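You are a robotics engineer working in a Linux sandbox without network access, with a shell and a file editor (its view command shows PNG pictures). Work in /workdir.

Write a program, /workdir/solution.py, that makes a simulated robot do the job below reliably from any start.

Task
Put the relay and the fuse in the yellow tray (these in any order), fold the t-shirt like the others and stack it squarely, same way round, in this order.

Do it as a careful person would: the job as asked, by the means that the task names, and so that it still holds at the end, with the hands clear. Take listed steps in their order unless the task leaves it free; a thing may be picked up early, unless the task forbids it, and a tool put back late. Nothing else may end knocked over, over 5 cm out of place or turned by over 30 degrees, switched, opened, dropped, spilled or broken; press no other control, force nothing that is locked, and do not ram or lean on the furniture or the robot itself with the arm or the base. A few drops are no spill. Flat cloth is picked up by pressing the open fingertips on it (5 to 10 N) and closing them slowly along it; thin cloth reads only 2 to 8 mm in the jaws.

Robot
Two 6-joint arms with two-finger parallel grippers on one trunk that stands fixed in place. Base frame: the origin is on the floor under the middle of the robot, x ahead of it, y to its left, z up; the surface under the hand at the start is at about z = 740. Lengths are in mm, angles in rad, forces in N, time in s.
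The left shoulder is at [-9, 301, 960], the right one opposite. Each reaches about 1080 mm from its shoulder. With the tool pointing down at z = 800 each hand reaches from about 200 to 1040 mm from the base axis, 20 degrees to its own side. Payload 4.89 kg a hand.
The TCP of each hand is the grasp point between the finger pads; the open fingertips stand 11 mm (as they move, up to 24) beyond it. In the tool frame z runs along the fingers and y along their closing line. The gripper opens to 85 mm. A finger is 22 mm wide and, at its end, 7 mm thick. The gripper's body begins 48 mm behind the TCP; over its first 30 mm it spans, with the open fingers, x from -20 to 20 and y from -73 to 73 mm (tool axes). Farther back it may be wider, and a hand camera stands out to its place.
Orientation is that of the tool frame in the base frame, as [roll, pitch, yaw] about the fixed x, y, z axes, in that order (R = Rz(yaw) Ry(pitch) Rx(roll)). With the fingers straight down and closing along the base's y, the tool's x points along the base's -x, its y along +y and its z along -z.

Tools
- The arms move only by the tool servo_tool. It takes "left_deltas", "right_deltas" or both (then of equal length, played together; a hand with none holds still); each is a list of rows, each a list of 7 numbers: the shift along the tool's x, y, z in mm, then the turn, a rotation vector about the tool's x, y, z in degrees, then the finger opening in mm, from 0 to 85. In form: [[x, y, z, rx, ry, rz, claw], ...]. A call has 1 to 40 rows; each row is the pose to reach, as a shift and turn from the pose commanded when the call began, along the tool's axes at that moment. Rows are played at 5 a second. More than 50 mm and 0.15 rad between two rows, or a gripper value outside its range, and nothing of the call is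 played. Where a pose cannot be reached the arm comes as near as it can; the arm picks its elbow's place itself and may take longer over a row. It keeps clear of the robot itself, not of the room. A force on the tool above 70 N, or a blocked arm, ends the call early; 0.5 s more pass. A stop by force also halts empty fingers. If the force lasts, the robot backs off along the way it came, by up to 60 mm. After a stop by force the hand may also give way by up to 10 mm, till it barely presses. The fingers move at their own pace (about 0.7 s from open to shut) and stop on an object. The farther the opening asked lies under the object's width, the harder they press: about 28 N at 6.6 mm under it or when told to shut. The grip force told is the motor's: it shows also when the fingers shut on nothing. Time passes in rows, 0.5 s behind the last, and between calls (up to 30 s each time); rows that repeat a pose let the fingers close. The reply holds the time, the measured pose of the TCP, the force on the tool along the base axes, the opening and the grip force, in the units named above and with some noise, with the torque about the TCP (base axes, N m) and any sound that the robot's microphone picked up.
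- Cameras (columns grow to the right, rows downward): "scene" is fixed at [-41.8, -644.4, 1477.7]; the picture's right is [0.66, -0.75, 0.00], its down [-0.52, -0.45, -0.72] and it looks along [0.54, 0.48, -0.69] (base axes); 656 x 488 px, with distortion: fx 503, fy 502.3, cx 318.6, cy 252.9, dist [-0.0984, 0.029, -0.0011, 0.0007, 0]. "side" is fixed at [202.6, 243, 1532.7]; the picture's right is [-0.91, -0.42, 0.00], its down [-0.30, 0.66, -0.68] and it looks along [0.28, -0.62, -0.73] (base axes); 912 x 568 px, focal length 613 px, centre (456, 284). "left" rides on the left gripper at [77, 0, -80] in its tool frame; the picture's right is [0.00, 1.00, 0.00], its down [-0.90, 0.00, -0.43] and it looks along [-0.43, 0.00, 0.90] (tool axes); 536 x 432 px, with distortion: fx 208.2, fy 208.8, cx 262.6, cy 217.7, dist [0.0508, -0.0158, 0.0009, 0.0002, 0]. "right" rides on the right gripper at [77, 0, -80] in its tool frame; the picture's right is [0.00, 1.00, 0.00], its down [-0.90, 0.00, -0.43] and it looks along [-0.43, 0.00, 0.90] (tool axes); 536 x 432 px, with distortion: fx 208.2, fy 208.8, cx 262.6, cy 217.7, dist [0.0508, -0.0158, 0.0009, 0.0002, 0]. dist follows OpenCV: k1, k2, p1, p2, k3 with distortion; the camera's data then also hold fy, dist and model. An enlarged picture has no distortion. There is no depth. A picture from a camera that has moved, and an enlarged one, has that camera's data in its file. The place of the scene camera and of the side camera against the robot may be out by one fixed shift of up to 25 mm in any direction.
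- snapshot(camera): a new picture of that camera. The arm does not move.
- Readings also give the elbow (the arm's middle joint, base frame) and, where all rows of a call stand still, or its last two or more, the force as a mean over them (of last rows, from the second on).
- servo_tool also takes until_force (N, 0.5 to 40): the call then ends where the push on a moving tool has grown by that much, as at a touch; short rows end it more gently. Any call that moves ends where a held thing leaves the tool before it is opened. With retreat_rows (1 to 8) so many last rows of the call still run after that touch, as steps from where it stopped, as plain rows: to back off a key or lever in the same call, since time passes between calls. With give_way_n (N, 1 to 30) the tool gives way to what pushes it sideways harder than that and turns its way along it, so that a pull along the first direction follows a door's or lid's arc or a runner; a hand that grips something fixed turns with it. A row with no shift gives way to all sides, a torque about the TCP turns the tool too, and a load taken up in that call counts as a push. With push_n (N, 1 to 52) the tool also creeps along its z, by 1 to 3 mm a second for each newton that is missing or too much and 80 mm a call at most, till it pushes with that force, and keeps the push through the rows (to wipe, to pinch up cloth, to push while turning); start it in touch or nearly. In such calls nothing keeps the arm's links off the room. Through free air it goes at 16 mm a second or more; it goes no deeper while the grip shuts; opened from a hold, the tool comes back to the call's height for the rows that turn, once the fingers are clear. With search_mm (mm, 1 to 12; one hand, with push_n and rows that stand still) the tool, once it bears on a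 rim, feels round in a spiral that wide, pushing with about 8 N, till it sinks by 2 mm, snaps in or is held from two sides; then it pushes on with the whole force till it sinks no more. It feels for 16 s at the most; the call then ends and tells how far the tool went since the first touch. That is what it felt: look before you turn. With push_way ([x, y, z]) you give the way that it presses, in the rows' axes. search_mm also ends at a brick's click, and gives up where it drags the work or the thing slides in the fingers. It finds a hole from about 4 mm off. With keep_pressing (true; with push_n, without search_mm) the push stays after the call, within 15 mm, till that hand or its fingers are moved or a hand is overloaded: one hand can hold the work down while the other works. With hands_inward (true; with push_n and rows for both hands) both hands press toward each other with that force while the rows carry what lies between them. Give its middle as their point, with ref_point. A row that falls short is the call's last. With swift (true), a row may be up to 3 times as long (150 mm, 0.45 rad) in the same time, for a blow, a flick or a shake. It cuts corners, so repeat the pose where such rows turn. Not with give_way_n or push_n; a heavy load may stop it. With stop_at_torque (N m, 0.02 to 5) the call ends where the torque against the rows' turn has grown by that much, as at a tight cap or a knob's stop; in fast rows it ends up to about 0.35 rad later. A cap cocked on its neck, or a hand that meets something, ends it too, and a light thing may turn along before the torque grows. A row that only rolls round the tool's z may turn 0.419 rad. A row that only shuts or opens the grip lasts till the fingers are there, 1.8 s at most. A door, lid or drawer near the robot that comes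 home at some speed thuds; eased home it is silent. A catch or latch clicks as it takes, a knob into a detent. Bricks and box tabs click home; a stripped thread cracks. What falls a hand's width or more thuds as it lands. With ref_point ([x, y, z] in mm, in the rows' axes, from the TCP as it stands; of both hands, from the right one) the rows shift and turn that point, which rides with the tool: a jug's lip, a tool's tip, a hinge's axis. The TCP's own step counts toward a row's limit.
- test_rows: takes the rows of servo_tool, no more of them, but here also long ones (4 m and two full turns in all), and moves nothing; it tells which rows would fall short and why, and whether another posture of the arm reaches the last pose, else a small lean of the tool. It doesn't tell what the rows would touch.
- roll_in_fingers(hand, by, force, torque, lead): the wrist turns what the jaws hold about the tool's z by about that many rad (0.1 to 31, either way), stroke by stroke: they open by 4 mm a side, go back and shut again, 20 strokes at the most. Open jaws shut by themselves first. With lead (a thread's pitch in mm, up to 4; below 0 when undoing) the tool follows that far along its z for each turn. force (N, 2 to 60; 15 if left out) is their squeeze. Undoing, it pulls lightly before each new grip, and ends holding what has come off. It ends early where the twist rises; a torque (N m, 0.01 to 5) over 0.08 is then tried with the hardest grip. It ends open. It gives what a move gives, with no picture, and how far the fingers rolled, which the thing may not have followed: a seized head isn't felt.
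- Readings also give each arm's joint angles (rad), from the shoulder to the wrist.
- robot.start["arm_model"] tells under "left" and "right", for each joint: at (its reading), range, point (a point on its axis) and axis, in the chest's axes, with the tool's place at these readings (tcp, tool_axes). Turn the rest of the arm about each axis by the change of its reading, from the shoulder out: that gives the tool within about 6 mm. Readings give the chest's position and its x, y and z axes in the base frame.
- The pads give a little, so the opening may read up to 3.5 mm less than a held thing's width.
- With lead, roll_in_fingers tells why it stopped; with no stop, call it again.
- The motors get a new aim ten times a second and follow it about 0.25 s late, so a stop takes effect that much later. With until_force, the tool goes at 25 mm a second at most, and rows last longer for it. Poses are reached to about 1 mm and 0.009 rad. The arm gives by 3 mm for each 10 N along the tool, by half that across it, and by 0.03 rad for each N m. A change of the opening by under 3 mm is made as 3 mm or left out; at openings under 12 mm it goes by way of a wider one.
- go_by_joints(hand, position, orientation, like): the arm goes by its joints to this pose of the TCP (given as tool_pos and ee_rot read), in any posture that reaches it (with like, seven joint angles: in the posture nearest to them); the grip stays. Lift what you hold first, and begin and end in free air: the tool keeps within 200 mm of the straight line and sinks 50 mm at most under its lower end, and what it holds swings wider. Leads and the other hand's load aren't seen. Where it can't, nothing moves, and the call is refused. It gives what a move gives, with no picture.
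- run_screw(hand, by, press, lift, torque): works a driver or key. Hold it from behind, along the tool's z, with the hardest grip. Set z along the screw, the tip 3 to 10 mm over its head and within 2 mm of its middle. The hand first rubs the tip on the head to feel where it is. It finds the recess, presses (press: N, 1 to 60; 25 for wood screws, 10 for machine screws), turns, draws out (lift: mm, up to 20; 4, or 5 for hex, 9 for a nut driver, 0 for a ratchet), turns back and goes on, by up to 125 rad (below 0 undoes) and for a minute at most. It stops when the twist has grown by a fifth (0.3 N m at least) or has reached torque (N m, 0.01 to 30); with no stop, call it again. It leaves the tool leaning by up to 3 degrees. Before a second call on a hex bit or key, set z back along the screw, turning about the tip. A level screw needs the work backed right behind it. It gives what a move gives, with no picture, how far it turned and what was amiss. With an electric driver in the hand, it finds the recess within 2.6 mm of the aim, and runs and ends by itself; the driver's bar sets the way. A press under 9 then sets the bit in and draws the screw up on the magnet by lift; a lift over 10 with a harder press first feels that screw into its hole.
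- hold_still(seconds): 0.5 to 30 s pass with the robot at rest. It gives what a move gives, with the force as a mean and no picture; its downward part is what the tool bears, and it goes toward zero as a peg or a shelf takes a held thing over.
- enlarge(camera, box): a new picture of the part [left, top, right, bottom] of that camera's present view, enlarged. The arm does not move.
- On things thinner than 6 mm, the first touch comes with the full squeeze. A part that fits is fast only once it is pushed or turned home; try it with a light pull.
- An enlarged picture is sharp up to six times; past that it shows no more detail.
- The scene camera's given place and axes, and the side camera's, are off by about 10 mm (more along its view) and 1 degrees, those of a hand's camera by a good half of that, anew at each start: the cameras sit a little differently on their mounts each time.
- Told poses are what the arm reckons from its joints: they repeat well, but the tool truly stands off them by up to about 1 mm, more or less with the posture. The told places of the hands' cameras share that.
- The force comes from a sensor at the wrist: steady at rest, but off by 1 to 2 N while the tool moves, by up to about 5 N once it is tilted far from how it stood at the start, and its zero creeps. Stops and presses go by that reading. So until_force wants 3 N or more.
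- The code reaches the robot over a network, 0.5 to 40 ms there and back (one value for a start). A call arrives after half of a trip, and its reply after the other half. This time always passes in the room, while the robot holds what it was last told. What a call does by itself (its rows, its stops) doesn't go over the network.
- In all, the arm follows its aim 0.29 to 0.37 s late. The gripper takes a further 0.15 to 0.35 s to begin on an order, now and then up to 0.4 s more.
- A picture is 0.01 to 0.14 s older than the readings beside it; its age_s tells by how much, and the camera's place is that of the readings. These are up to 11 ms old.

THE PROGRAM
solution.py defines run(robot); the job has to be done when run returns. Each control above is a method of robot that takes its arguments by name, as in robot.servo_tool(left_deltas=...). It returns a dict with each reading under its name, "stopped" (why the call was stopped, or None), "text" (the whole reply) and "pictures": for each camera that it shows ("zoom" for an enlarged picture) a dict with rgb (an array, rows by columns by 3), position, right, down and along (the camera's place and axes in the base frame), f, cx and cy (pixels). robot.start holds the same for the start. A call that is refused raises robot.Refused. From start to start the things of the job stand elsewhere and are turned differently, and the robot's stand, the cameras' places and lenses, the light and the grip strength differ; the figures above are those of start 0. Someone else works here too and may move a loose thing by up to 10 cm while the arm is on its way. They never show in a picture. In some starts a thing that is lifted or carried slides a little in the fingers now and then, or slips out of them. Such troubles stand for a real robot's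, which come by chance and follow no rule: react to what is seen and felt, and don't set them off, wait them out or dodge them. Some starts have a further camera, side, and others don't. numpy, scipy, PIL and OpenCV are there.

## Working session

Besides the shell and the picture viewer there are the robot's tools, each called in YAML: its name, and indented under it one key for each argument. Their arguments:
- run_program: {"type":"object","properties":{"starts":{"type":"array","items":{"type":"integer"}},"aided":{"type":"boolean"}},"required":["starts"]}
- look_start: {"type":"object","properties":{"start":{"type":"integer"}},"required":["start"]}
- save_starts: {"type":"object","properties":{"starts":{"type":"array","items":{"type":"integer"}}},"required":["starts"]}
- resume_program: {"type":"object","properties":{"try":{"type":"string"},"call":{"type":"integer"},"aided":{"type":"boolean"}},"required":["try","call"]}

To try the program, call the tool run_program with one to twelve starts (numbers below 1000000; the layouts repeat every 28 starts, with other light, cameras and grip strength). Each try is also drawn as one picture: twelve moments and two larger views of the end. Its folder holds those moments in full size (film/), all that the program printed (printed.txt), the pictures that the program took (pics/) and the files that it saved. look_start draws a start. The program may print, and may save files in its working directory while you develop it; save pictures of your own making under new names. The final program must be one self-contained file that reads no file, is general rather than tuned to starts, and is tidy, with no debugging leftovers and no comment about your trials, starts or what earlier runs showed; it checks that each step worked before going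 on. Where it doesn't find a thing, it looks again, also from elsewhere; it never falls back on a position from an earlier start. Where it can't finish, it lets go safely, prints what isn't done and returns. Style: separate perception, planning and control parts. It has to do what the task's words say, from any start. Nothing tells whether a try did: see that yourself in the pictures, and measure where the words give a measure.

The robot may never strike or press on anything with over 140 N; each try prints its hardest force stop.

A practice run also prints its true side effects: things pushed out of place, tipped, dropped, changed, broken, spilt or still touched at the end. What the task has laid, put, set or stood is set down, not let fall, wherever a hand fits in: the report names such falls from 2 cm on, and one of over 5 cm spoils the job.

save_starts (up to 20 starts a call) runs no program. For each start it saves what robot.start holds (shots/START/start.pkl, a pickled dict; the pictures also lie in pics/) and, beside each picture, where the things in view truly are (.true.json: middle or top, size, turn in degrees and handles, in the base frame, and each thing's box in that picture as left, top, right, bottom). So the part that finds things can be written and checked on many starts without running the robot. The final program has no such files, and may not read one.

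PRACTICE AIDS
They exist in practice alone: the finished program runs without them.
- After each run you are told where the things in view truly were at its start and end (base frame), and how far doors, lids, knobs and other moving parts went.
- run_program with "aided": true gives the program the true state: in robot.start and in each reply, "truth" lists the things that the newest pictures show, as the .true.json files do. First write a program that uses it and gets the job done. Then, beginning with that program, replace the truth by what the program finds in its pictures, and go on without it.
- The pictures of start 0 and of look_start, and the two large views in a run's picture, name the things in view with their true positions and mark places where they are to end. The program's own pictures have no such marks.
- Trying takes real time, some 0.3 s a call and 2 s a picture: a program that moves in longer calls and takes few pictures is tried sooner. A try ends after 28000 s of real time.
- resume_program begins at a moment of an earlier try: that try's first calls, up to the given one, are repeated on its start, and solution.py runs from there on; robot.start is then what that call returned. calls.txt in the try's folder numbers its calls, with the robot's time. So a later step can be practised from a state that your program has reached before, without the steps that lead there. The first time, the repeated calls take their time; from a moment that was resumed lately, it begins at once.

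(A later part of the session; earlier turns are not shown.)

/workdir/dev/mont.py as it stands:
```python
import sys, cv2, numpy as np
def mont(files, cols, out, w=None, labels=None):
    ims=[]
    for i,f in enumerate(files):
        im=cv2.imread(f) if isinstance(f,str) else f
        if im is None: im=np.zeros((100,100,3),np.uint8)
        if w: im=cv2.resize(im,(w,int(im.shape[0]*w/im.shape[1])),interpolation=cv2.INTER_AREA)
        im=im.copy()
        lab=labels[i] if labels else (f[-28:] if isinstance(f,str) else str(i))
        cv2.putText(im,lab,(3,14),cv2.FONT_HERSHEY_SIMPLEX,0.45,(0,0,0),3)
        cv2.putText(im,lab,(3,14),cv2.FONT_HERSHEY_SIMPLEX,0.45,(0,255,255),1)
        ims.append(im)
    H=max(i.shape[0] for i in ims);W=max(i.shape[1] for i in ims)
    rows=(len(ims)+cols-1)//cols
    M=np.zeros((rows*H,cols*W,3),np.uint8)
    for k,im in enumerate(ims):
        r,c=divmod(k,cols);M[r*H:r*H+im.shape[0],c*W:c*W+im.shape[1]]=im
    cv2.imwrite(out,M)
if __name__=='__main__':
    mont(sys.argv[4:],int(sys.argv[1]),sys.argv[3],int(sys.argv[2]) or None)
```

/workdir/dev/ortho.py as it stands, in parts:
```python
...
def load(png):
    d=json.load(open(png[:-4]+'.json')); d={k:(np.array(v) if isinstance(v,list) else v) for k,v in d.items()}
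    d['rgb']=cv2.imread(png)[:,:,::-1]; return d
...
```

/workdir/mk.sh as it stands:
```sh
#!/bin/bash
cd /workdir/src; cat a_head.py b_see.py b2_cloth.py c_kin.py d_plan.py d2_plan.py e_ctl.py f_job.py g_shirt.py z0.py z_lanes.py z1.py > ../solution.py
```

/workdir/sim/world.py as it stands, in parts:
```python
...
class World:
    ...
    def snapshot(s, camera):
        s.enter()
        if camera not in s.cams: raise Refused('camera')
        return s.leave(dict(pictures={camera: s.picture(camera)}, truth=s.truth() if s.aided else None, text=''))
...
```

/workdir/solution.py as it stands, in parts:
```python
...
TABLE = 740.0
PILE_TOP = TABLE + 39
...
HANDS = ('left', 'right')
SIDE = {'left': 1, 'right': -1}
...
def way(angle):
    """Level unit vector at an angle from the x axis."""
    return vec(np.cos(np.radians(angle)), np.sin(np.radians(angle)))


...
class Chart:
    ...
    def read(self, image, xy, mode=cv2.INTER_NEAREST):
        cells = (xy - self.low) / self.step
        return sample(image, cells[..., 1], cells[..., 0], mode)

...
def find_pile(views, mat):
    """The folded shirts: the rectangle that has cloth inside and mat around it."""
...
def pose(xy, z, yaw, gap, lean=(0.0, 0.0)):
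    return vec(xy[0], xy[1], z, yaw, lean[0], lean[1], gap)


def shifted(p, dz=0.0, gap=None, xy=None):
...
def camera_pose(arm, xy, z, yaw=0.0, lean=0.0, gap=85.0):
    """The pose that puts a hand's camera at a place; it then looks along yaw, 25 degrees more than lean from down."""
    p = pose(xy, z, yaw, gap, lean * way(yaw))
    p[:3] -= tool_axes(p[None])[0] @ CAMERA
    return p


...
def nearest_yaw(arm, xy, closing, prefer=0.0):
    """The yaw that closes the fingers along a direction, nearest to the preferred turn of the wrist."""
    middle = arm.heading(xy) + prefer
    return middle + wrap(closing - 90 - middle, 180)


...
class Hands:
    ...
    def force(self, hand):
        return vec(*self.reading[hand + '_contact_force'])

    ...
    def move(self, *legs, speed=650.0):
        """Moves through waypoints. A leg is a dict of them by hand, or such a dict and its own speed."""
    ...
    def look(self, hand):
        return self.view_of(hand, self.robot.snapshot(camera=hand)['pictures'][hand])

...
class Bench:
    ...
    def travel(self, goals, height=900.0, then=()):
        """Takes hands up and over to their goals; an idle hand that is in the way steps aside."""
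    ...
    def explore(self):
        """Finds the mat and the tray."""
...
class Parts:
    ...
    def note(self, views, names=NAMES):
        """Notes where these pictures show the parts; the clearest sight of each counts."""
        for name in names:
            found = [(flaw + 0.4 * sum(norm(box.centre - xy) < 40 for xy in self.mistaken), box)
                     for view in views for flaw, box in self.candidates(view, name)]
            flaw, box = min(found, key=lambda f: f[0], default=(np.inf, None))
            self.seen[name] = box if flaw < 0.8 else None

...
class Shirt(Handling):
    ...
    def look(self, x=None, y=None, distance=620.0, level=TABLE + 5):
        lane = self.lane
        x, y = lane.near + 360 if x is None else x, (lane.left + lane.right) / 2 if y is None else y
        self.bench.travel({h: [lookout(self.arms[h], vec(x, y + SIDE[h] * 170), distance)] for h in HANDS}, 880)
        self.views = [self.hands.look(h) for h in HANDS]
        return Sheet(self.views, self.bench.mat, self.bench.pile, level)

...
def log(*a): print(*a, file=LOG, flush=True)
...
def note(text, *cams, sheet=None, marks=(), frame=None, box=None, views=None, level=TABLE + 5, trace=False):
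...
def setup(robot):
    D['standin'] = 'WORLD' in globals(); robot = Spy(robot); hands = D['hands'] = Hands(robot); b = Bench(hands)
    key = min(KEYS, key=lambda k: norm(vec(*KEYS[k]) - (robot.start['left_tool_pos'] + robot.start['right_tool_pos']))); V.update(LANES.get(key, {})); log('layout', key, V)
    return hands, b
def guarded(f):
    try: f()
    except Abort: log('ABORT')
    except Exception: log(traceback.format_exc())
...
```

View /tmp/a.jpg

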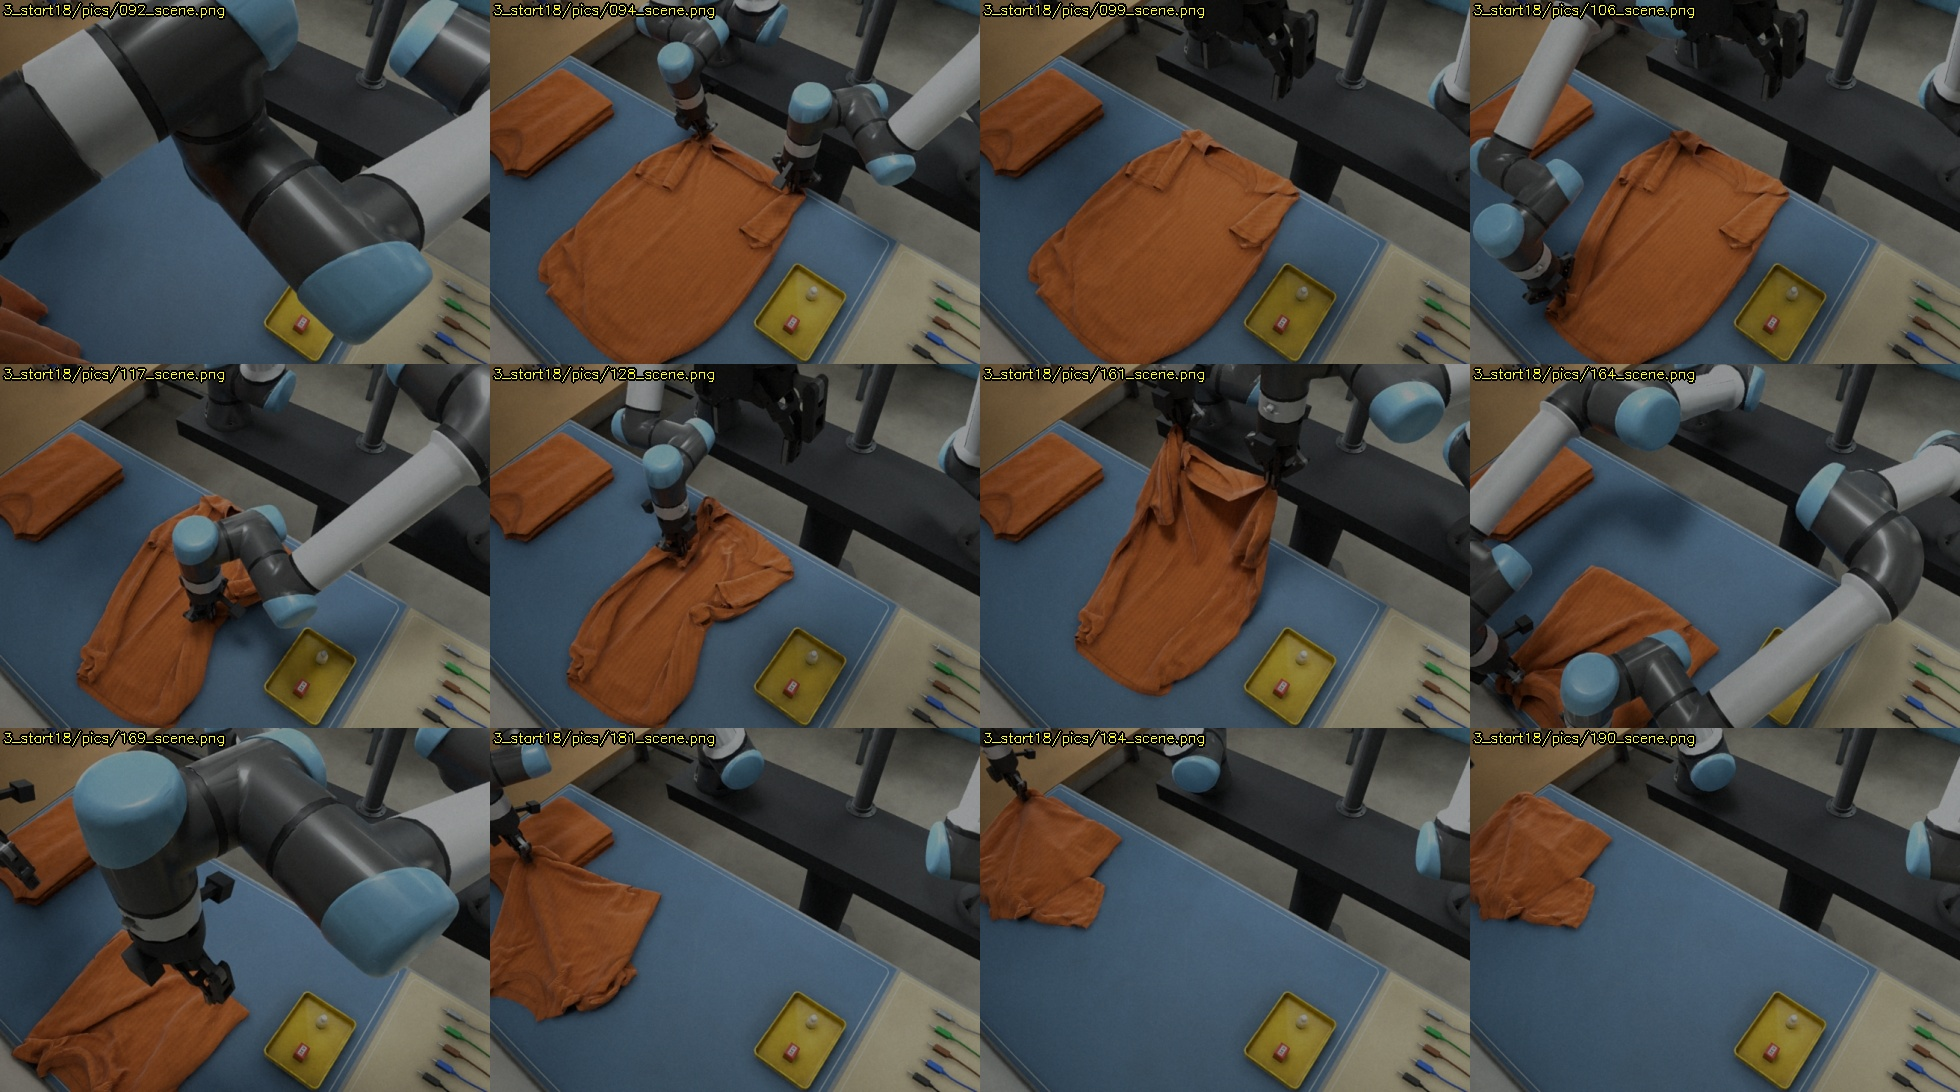

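View /tmp/b.jpg

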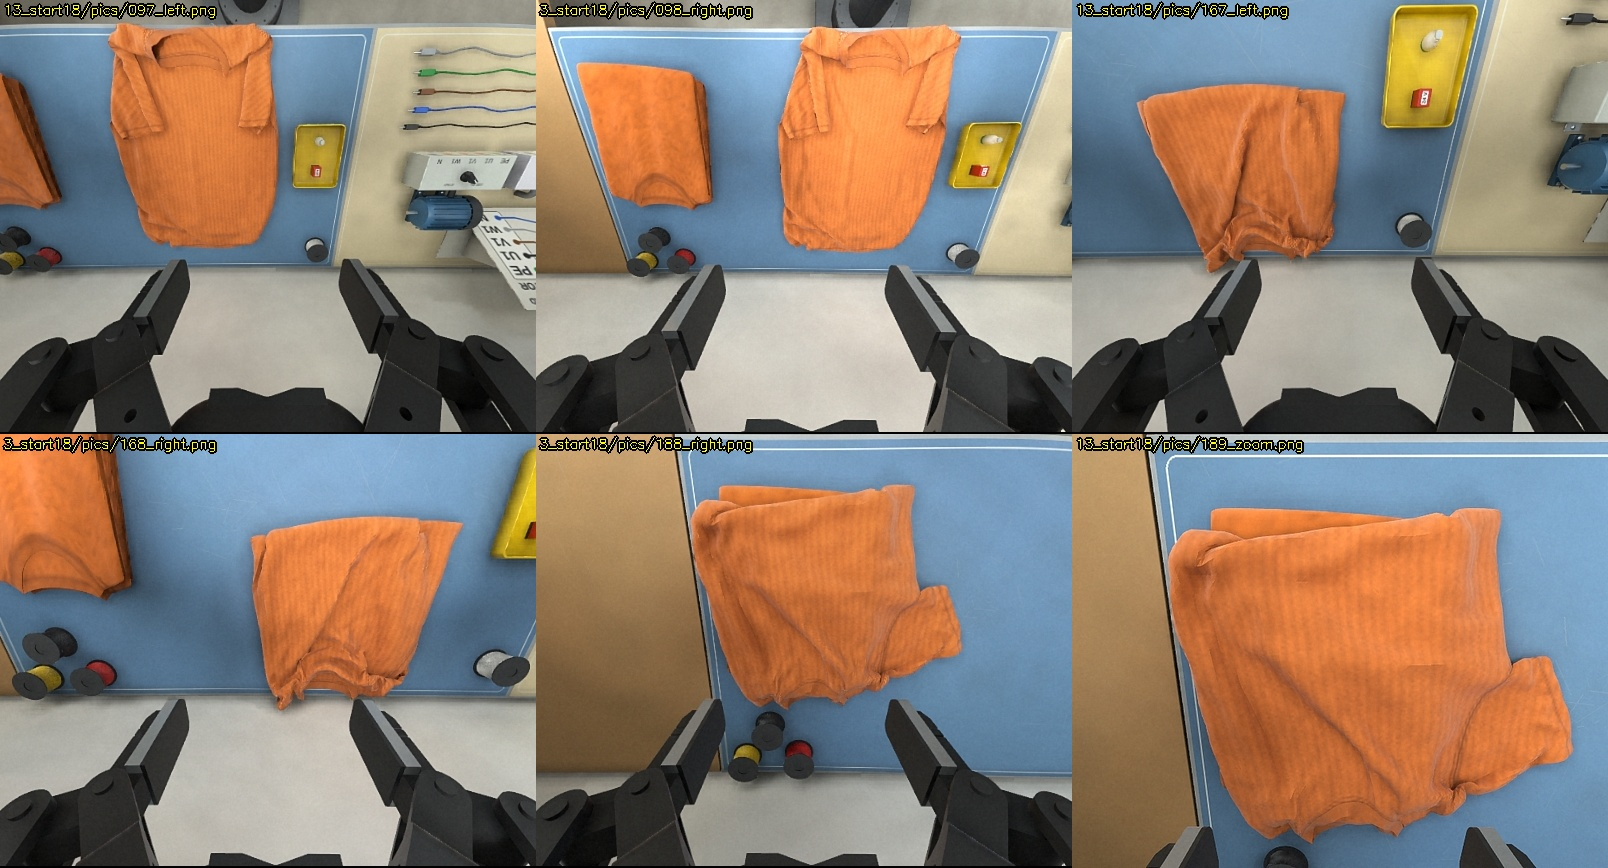

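```bash
cd /workdir; cp -r src src_v1; sed -n 28,40p runs/013_start18/calls.txt | cut -c1-110; python3 - <<'E'
import pickle,glob
f=sorted(glob.glob('shots/*/start.pkl'))[0]; s=pickle.load(open(f,'rb'))
print(s['chest position'], {h:s['arm_model'][h]['point'][0] for h in ('left','right')})
E
cat > src/z2.py <<'E'

def prepare(robot):
    st = robot.start; log('keys', [k for k in st if 'left' not in k and 'right' not in k], time.time())
    if 'arm_model' not in st: st['arm_model'] = {h: {'point': [[60, 420 * SIDE[h], 0]]} for h in HANDS}
    for h in HANDS:
        if h not in st.get('pictures', {}): st.setdefault('pictures', {})[h] = robot.snapshot(camera=h)['pictures'][h]
def run(robot):
    prepare(robot); hands, b = setup(robot)
    def truth(tag):
        o = robot.snapshot(camera='right'); log(tag, o['clock'], [(np.round(t['middle']).tolist(), t.get('turn', t.get('turned'))) for t in o['truth'] if 'folded' in t['name']], time.time())
    def job():
        b.explore(); arm = b.arms['right']; first = b.pile
        def see():
            b.travel({'right': [camera_pose(arm, b.pile.centre - (40, 0), PILE_TOP + 400, 0, -8)]})
            b.pile = find_pile([hands.look('right')], b.mat) or b.pile; log(b.pile); truth('   ')
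        see()
        for shift in (-110, 230, -120):
            s = np.sign(shift); n = s * way(b.pile.angle + 90); spot = b.pile.centre - n * (143 + 11 + 30)
            p = pose(spot, TABLE + 16, nearest_yaw(arm, spot, b.pile.angle), 85)
            b.travel({'right': [shifted(p, 90)]}, 880, [({'right': [p]}, 200)])
            hands.move({'right': [shifted(p, xy=spot + n * (30 + abs(shift)))]}, speed=130); note('pushed', 'scene'); log(hands.force('right'))
            hands.move({'right': [shifted(p, xy=spot + n * (15 + abs(shift))), shifted(p, 90, xy=spot + n * (15 + abs(shift)))]}, speed=200)
            see()
    guarded(job); log('end', time.time())
E
./mk.sh; cat src/z2.py >> solution.py; python3 -c "import ast;ast.parse(open('solution.py').read())"
```

```text
28 30.2 s snapshot
29 31.4 s servo_tool
30 33.5 s servo_tool
31 35.7 s servo_tool
32 37.0 s servo_tool
33 38.2 s servo_tool
34 38.2 s snapshot
35 40.2 s servo_tool
36 40.2 s snapshot
37 40.3 s snapshot
38 44.1 s servo_tool
39 47.7 s servo_tool
40 50.5 s servo_tool
[-0.1, 0.1, 960.0] {'left': [60.0, 420.0, 0.0], 'right': [60.0, -420.0, 0.0]}
```

resume_program:
  try: "013_start18"
  call: 34
  aided: true

```text
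start 18: the program ran to its end; ended at 44 s after 10 calls; force stops 0; side effects: none; picture: runs/014_start18/film.png
truly, at the start (base frame, mm): relay middle [377.0, 116.0, 758.0], turned 152.0 degrees; yellow tray top [590.0, 205.0, 744.0], turned -90.0 degrees; fuse middle [448.0, 91.0, 765.0], turned 22.0 degrees; orange t-shirt middle [687.0, -250.0, 785.0], its own corners (two of the hem, then the upper outer ends) [[684.0, -238.0, 795.0], [610.0, -290.0, 741.0], [660.0, -244.0, 741.0], [732.0, -367.0, 741.0]], the middle of its top edge [696.0, -287.0, 744.0], 13% lying open; yellow tray middle [590.0, 205.0, 755.0], turned -90.0 degrees; link knob middle [632.0, 580.0, 830.0], turned to -45.0 degrees (shut -45.0, open 45.0); black plug middle [515.0, 443.0, 746.0], turned -90.0 degrees; blue plug middle [475.0, 455.0, 746.0], turned -90.0 degrees; wire reel middle [900.0, 235.0, 763.0], turned -90.0 degrees; brown plug middle [435.0, 455.0, 746.0], turned -90.0 degrees
truly, at the end (base frame, mm): relay middle [627.0, 205.0, 762.0], turned 180.0 degrees; yellow tray top [590.0, 205.0, 744.0], turned -90.0 degrees; fuse middle [546.0, 206.0, 769.0], turned 47.0 degrees; orange t-shirt middle [687.0, -250.0, 785.0], its own corners (two of the hem, then the upper outer ends) [[684.0, -238.0, 795.0], [610.0, -290.0, 741.0], [660.0, -244.0, 741.0], [732.0, -367.0, 741.0]], the middle of its top edge [696.0, -287.0, 744.0], 13% lying open; folded orange t-shirt middle [564.0, -697.0, 769.0], turned -93.0 degrees; folded orange t-shirt middle [580.0, -698.0, 749.0], turned -96.0 degrees; wire reel middle [850.0, -765.0, 763.0], turned -90.0 degrees
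truly, parts that move: link knob turns from -45 (shut) to 45 (open) degrees: -45 at the start, -45 to -45 on the way, -45 at the end
```

resume_program:
  try: "013_start2"
  call: 34
  aided: true

```text
start 2: the program ran to its end; ended at 46 s after 10 calls; force stops 0; side effects: none; picture: runs/015_start2/film.png
truly, at the start (base frame, mm): relay middle [602.0, 146.0, 758.0], turned 168.0 degrees; yellow tray top [790.0, 205.0, 744.0], turned -90.0 degrees; fuse middle [657.0, -46.0, 765.0], turned -28.0 degrees; orange t-shirt middle [885.0, -199.0, 785.0], its own corners (two of the hem, then the upper outer ends) [[889.0, -188.0, 795.0], [798.0, -194.0, 741.0], [865.0, -180.0, 741.0], [862.0, -323.0, 741.0]], the middle of its top edge [873.0, -236.0, 744.0], 13% lying open; yellow tray middle [790.0, 205.0, 755.0], turned -90.0 degrees; grey plug middle [555.0, 431.0, 746.0], turned -90.0 degrees; green plug middle [595.0, 443.0, 746.0], turned -90.0 degrees; brown plug middle [635.0, 455.0, 746.0], turned -90.0 degrees; black plug middle [715.0, 443.0, 746.0], turned -90.0 degrees; blue plug middle [675.0, 455.0, 746.0], turned -90.0 degrees
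truly, at the end (base frame, mm): relay middle [830.0, 204.0, 762.0], turned 179.0 degrees; yellow tray top [790.0, 205.0, 744.0], turned -90.0 degrees; fuse middle [755.0, 203.0, 769.0], turned 1.0 degrees; orange t-shirt middle [885.0, -199.0, 785.0], its own corners (two of the hem, then the upper outer ends) [[889.0, -188.0, 795.0], [798.0, -194.0, 741.0], [865.0, -180.0, 741.0], [862.0, -323.0, 741.0]], the middle of its top edge [873.0, -236.0, 744.0], 13% lying open; folded orange t-shirt middle [712.0, -662.0, 769.0], turned -92.0 degrees; folded orange t-shirt middle [729.0, -662.0, 749.0], turned -95.0 degrees
truly, parts that move: link knob turns from -45 (shut) to 45 (open) degrees: -45 at the start, -45 to -45 on the way, -45 at the end
```

```bash
cd /workdir; cat runs/014_start18/log.txt runs/015_start2/log.txt | cut -c1-260; python3 - <<'E'
import json,glob
f=sorted(glob.glob('shots/*/pics/*right.true.json')+glob.glob('shots/*/*right.true.json'))
for x in f[:8]:
    t=json.load(open(x)); t=t if isinstance(t,list) else t.get('things',t)
    z=[a for a in t if 'folded' in a['name']]
    if z: print(z[0]); break
E
```

```text
keys ['stopped', 'text', 'clock', 'chest position', 'chest axes', 'taken', 'truth', 'pictures', 'arm_model'] 1798280224.3417795
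layout 15 {}
Patch(centre=array([ 569.6, -694.5]), angle=np.float64(-3.958109290234375), length=372.0, width=286.0)
Traceback (most recent call last):
  File "solution.py", line 1474, in guarded
    try: f()
         ~^^
  File "solution.py", line 1507, in job
    see()
    ~~~^^
  File "solution.py", line 1506, in see
    b.pile = find_pile([hands.look('right')], b.mat) or b.pile; log(b.pile); truth('   ')
                                                                             ~~~~~^^^^^^^
  File "solution.py", line 1501, in truth
    o = robot.snapshot(camera='right'); log(tag, o['clock'], [(np.round(t['middle']).tolist(), t.get('turn', t.get('turned'))) for t in o['truth'] if 'folded' in t['name']], time.time())
                                                 ~^^^^^^^^^
KeyError: 'clock'

end 1798280238.782077
keys ['stopped', 'text', 'clock', 'chest position', 'chest axes', 'taken', 'truth', 'pictures', 'arm_model'] 1798280405.021429
layout 15 {}
Patch(centre=array([ 712.5, -661.1]), angle=np.float64(-3.750013773110625), length=372.0, width=286.0)
Traceback (most recent call last):
  File "solution.py", line 1474, in guarded
    try: f()
         ~^^
  File "solution.py", line 1507, in job
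    see()
    ~~~^^
  File "solution.py", line 1506, in see
    b.pile = find_pile([hands.look('right')], b.mat) or b.pile; log(b.pile); truth('   ')
                                                                             ~~~~~^^^^^^^
  File "solution.py", line 1501, in truth
    o = robot.snapshot(camera='right'); log(tag, o['clock'], [(np.round(t['middle']).tolist(), t.get('turn', t.get('turned'))) for t in o['truth'] if 'folded' in t['name']], time.time())
                                                 ~^^^^^^^^^
KeyError: 'clock'

end 1798280418.9671297
{'name': 'folded orange t-shirt', 'centre': [490.0, -885.0, 769.0], 'size': [286.0, 372.0, 20.0], 'yaw': -95.0, 'tilt': 0, 'foot_top_z': [760.0, 779.0], 'box': [-19, 39, 168, 258]}
```

```bash
cd /workdir; sed -i "s/log(tag, o\['clock'\], \[(np.round(t\['middle'\]).tolist(), t.get('turn', t.get('turned'))) for t in o\['truth'\] if 'folded' in t\['name'\]\], time.time())/log(tag, [(t['centre'], t['yaw']) for t in o['truth'] if 'folded' in t['name']], round(time.time() - D['t0']))/" src/z2.py; ./mk.sh; cat src/z2.py >> solution.py; grep -n "def truth" -A1 solution.py | cut -c1-200
```

```text
1500:    def truth(tag):
1501-        o = robot.snapshot(camera='right'); log(tag, [(t['centre'], t['yaw']) for t in o['truth'] if 'folded' in t['name']], round(time.time() - D['t0']))
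```

run_program:
  starts: [18,2,6]
  aided: true

```text
start 18: the program ran to its end; ended at 20 s after 17 calls; force stops 1, the hardest at 70 N; side effects: ts pile was pushed out of place; ts pile is still touched; picture: runs/016_start18/film.png
truly, at the start (base frame, mm): relay middle [377.0, 116.0, 758.0], turned 152.0 degrees; yellow tray top [590.0, 205.0, 744.0], turned -90.0 degrees; fuse middle [448.0, 91.0, 765.0], turned 22.0 degrees; orange t-shirt middle [687.0, -250.0, 785.0], its own corners (two of the hem, then the upper outer ends) [[684.0, -238.0, 795.0], [610.0, -290.0, 741.0], [660.0, -244.0, 741.0], [732.0, -367.0, 741.0]], the middle of its top edge [696.0, -287.0, 744.0], 13% lying open; yellow tray middle [590.0, 205.0, 755.0], turned -90.0 degrees; link knob middle [632.0, 580.0, 830.0], turned to -45.0 degrees (shut -45.0, open 45.0); black plug middle [515.0, 443.0, 746.0], turned -90.0 degrees; blue plug middle [475.0, 455.0, 746.0], turned -90.0 degrees; wire reel middle [900.0, 235.0, 763.0], turned -90.0 degrees; brown plug middle [435.0, 455.0, 746.0], turned -90.0 degrees
truly, at the end (base frame, mm): relay middle [377.0, 116.0, 758.0], turned 152.0 degrees; yellow tray top [590.0, 205.0, 744.0], turned -90.0 degrees; fuse middle [448.0, 91.0, 765.0], turned 22.0 degrees; orange t-shirt middle [687.0, -250.0, 785.0], its own corners (two of the hem, then the upper outer ends) [[684.0, -238.0, 795.0], [610.0, -290.0, 741.0], [660.0, -244.0, 741.0], [732.0, -367.0, 741.0]], the middle of its top edge [696.0, -287.0, 744.0], 13% lying open; folded orange t-shirt middle [560.0, -808.0, 768.0], turned -92.0 degrees; folded orange t-shirt middle [577.0, -808.0, 749.0], turned -94.0 degrees; wire reel middle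 [850.0, -765.0, 763.0], turned -90.0 degrees; wire reel middle [940.0, -825.0, 763.0], turned -90.0 degrees; wire reel middle [930.0, -695.0, 763.0], turned -90.0 degrees
truly, parts that move: link knob turns from -45 (shut) to 45 (open) degrees: -45 at the start, -45 to -45 on the way, -45 at the end

start 2: the program ran to its end; ended at 19 s after 17 calls; force stops 1, the hardest at 70 N; side effects: ts pile was pushed out of place; ts pile is still touched; picture: runs/016_start2/film.png
truly, at the start (base frame, mm): relay middle [602.0, 146.0, 758.0], turned 168.0 degrees; yellow tray top [790.0, 205.0, 744.0], turned -90.0 degrees; fuse middle [657.0, -46.0, 765.0], turned -28.0 degrees; orange t-shirt middle [885.0, -199.0, 785.0], its own corners (two of the hem, then the upper outer ends) [[889.0, -188.0, 795.0], [798.0, -194.0, 741.0], [865.0, -180.0, 741.0], [862.0, -323.0, 741.0]], the middle of its top edge [873.0, -236.0, 744.0], 13% lying open; yellow tray middle [790.0, 205.0, 755.0], turned -90.0 degrees; grey plug middle [555.0, 431.0, 746.0], turned -90.0 degrees; green plug middle [595.0, 443.0, 746.0], turned -90.0 degrees; brown plug middle [635.0, 455.0, 746.0], turned -90.0 degrees; black plug middle [715.0, 443.0, 746.0], turned -90.0 degrees; blue plug middle [675.0, 455.0, 746.0], turned -90.0 degrees
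truly, at the end (base frame, mm): relay middle [602.0, 146.0, 758.0], turned 168.0 degrees; yellow tray top [790.0, 205.0, 744.0], turned -90.0 degrees; fuse middle [657.0, -46.0, 765.0], turned -28.0 degrees; orange t-shirt middle [885.0, -199.0, 785.0], its own corners (two of the hem, then the upper outer ends) [[889.0, -188.0, 795.0], [798.0, -194.0, 741.0], [865.0, -180.0, 741.0], [862.0, -323.0, 741.0]], the middle of its top edge [873.0, -236.0, 744.0], 13% lying open; folded orange t-shirt middle [708.0, -775.0, 769.0], turned -91.0 degrees; folded orange t-shirt middle [725.0, -775.0, 749.0], turned -94.0 degrees; wire reel middle [1050.0, -765.0, 763.0], turned -90.0 degrees; wire reel middle [1140.0, -825.0, 763.0], turned -90.0 degrees

start 6: the program ran to its end; ended at 18 s after 17 calls; force stops 1, the hardest at 70 N; side effects: ts pile was pushed out of place; ts pile is still touched; picture: runs/016_start6/film.png
truly, at the start (base frame, mm): relay middle [239.0, 64.0, 758.0], turned -3.0 degrees; yellow tray top [490.0, 205.0, 744.0], turned -90.0 degrees; fuse middle [478.0, 36.0, 765.0], turned -135.0 degrees; orange t-shirt middle [570.0, -234.0, 785.0], its own corners (two of the hem, then the upper outer ends) [[572.0, -222.0, 795.0], [484.0, -240.0, 741.0], [548.0, -218.0, 741.0], [564.0, -359.0, 741.0]], the middle of its top edge [563.0, -272.0, 744.0], 13% lying open; yellow tray middle [490.0, 205.0, 755.0], turned -90.0 degrees; wire reel middle [800.0, 235.0, 763.0], turned -90.0 degrees
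truly, at the end (base frame, mm): relay middle [239.0, 64.0, 758.0], turned -3.0 degrees; yellow tray top [490.0, 205.0, 744.0], turned -90.0 degrees; fuse middle [478.0, 36.0, 765.0], turned -135.0 degrees; orange t-shirt middle [570.0, -234.0, 785.0], its own corners (two of the hem, then the upper outer ends) [[572.0, -222.0, 795.0], [484.0, -240.0, 741.0], [548.0, -218.0, 741.0], [564.0, -359.0, 741.0]], the middle of its top edge [563.0, -272.0, 744.0], 13% lying open; folded orange t-shirt middle [409.0, -790.0, 769.0], turned -88.0 degrees; folded orange t-shirt middle [427.0, -786.0, 749.0], turned -91.0 degrees; wire reel middle [750.0, -765.0, 763.0], turned -90.0 degrees
```

```bash
cd /workdir; for s in 18 6; do grep -v 'keys\|File\|^  *[~^]*$' runs/016_start$s/log.txt | cut -c1-200 | head -14; done; python3 dev/mont.py 3 560 /tmp/a.jpg $(ls runs/016_start18/pics/*_right.png | tail -1) $(ls runs/016_start18/film/* | tail -1) $(ls runs/016_start6/film/* | tail -1)
```

```text
layout 18 {'slow': True}
Patch(centre=array([ 569.5, -694.5]), angle=np.float64(-3.584919188188958), length=372.0, width=286.0)
    [([564.0, -697.0, 769.0], -93.0), ([580.0, -698.0, 749.0], -96.0)] 13
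[#11 t=12.7 real=22] pushed |
      ~ 684,-238,795 610,-290,741 660,-244,741 732,-367,741 696,-287,744 top 873
[-0.1  1.4  0.6]
Patch(centre=array([ 569.5, -694.5]), angle=np.float64(-3.584919188188958), length=372.0, width=286.0)
    [([561.0, -808.0, 769.0], -92.0), ([577.0, -808.0, 749.0], -94.0)] 29
   stop 15 stopped in row 13 (right hand): the force on the tool passed its limit at 70 N (the readings are from after the stop); the commanded pose is now the m
Traceback (most recent call last):
layout 6 {}
Patch(centre=array([ 384. , -677.9]), angle=np.float64(0.06197569900446253), length=372.0, width=286.0)
    [([408.0, -678.0, 769.0], -88.0), ([426.0, -672.0, 749.0], -91.0)] 14
[#11 t=11.1 real=22] pushed |
      ~ 572,-222,795 484,-240,741 548,-218,741 564,-359,741 563,-272,744 top 873
[0.5 2.2 0.5]
Patch(centre=array([ 384. , -677.9]), angle=np.float64(0.06197569900446253), length=372.0, width=286.0)
    [([409.0, -790.0, 769.0], -88.0), ([427.0, -786.0, 749.0], -91.0)] 30
   stop 15 stopped in row 13 (right hand): the force on the tool passed its limit at 70 N (the readings are from after the stop); the commanded pose is now the m
Traceback (most recent call last):
```

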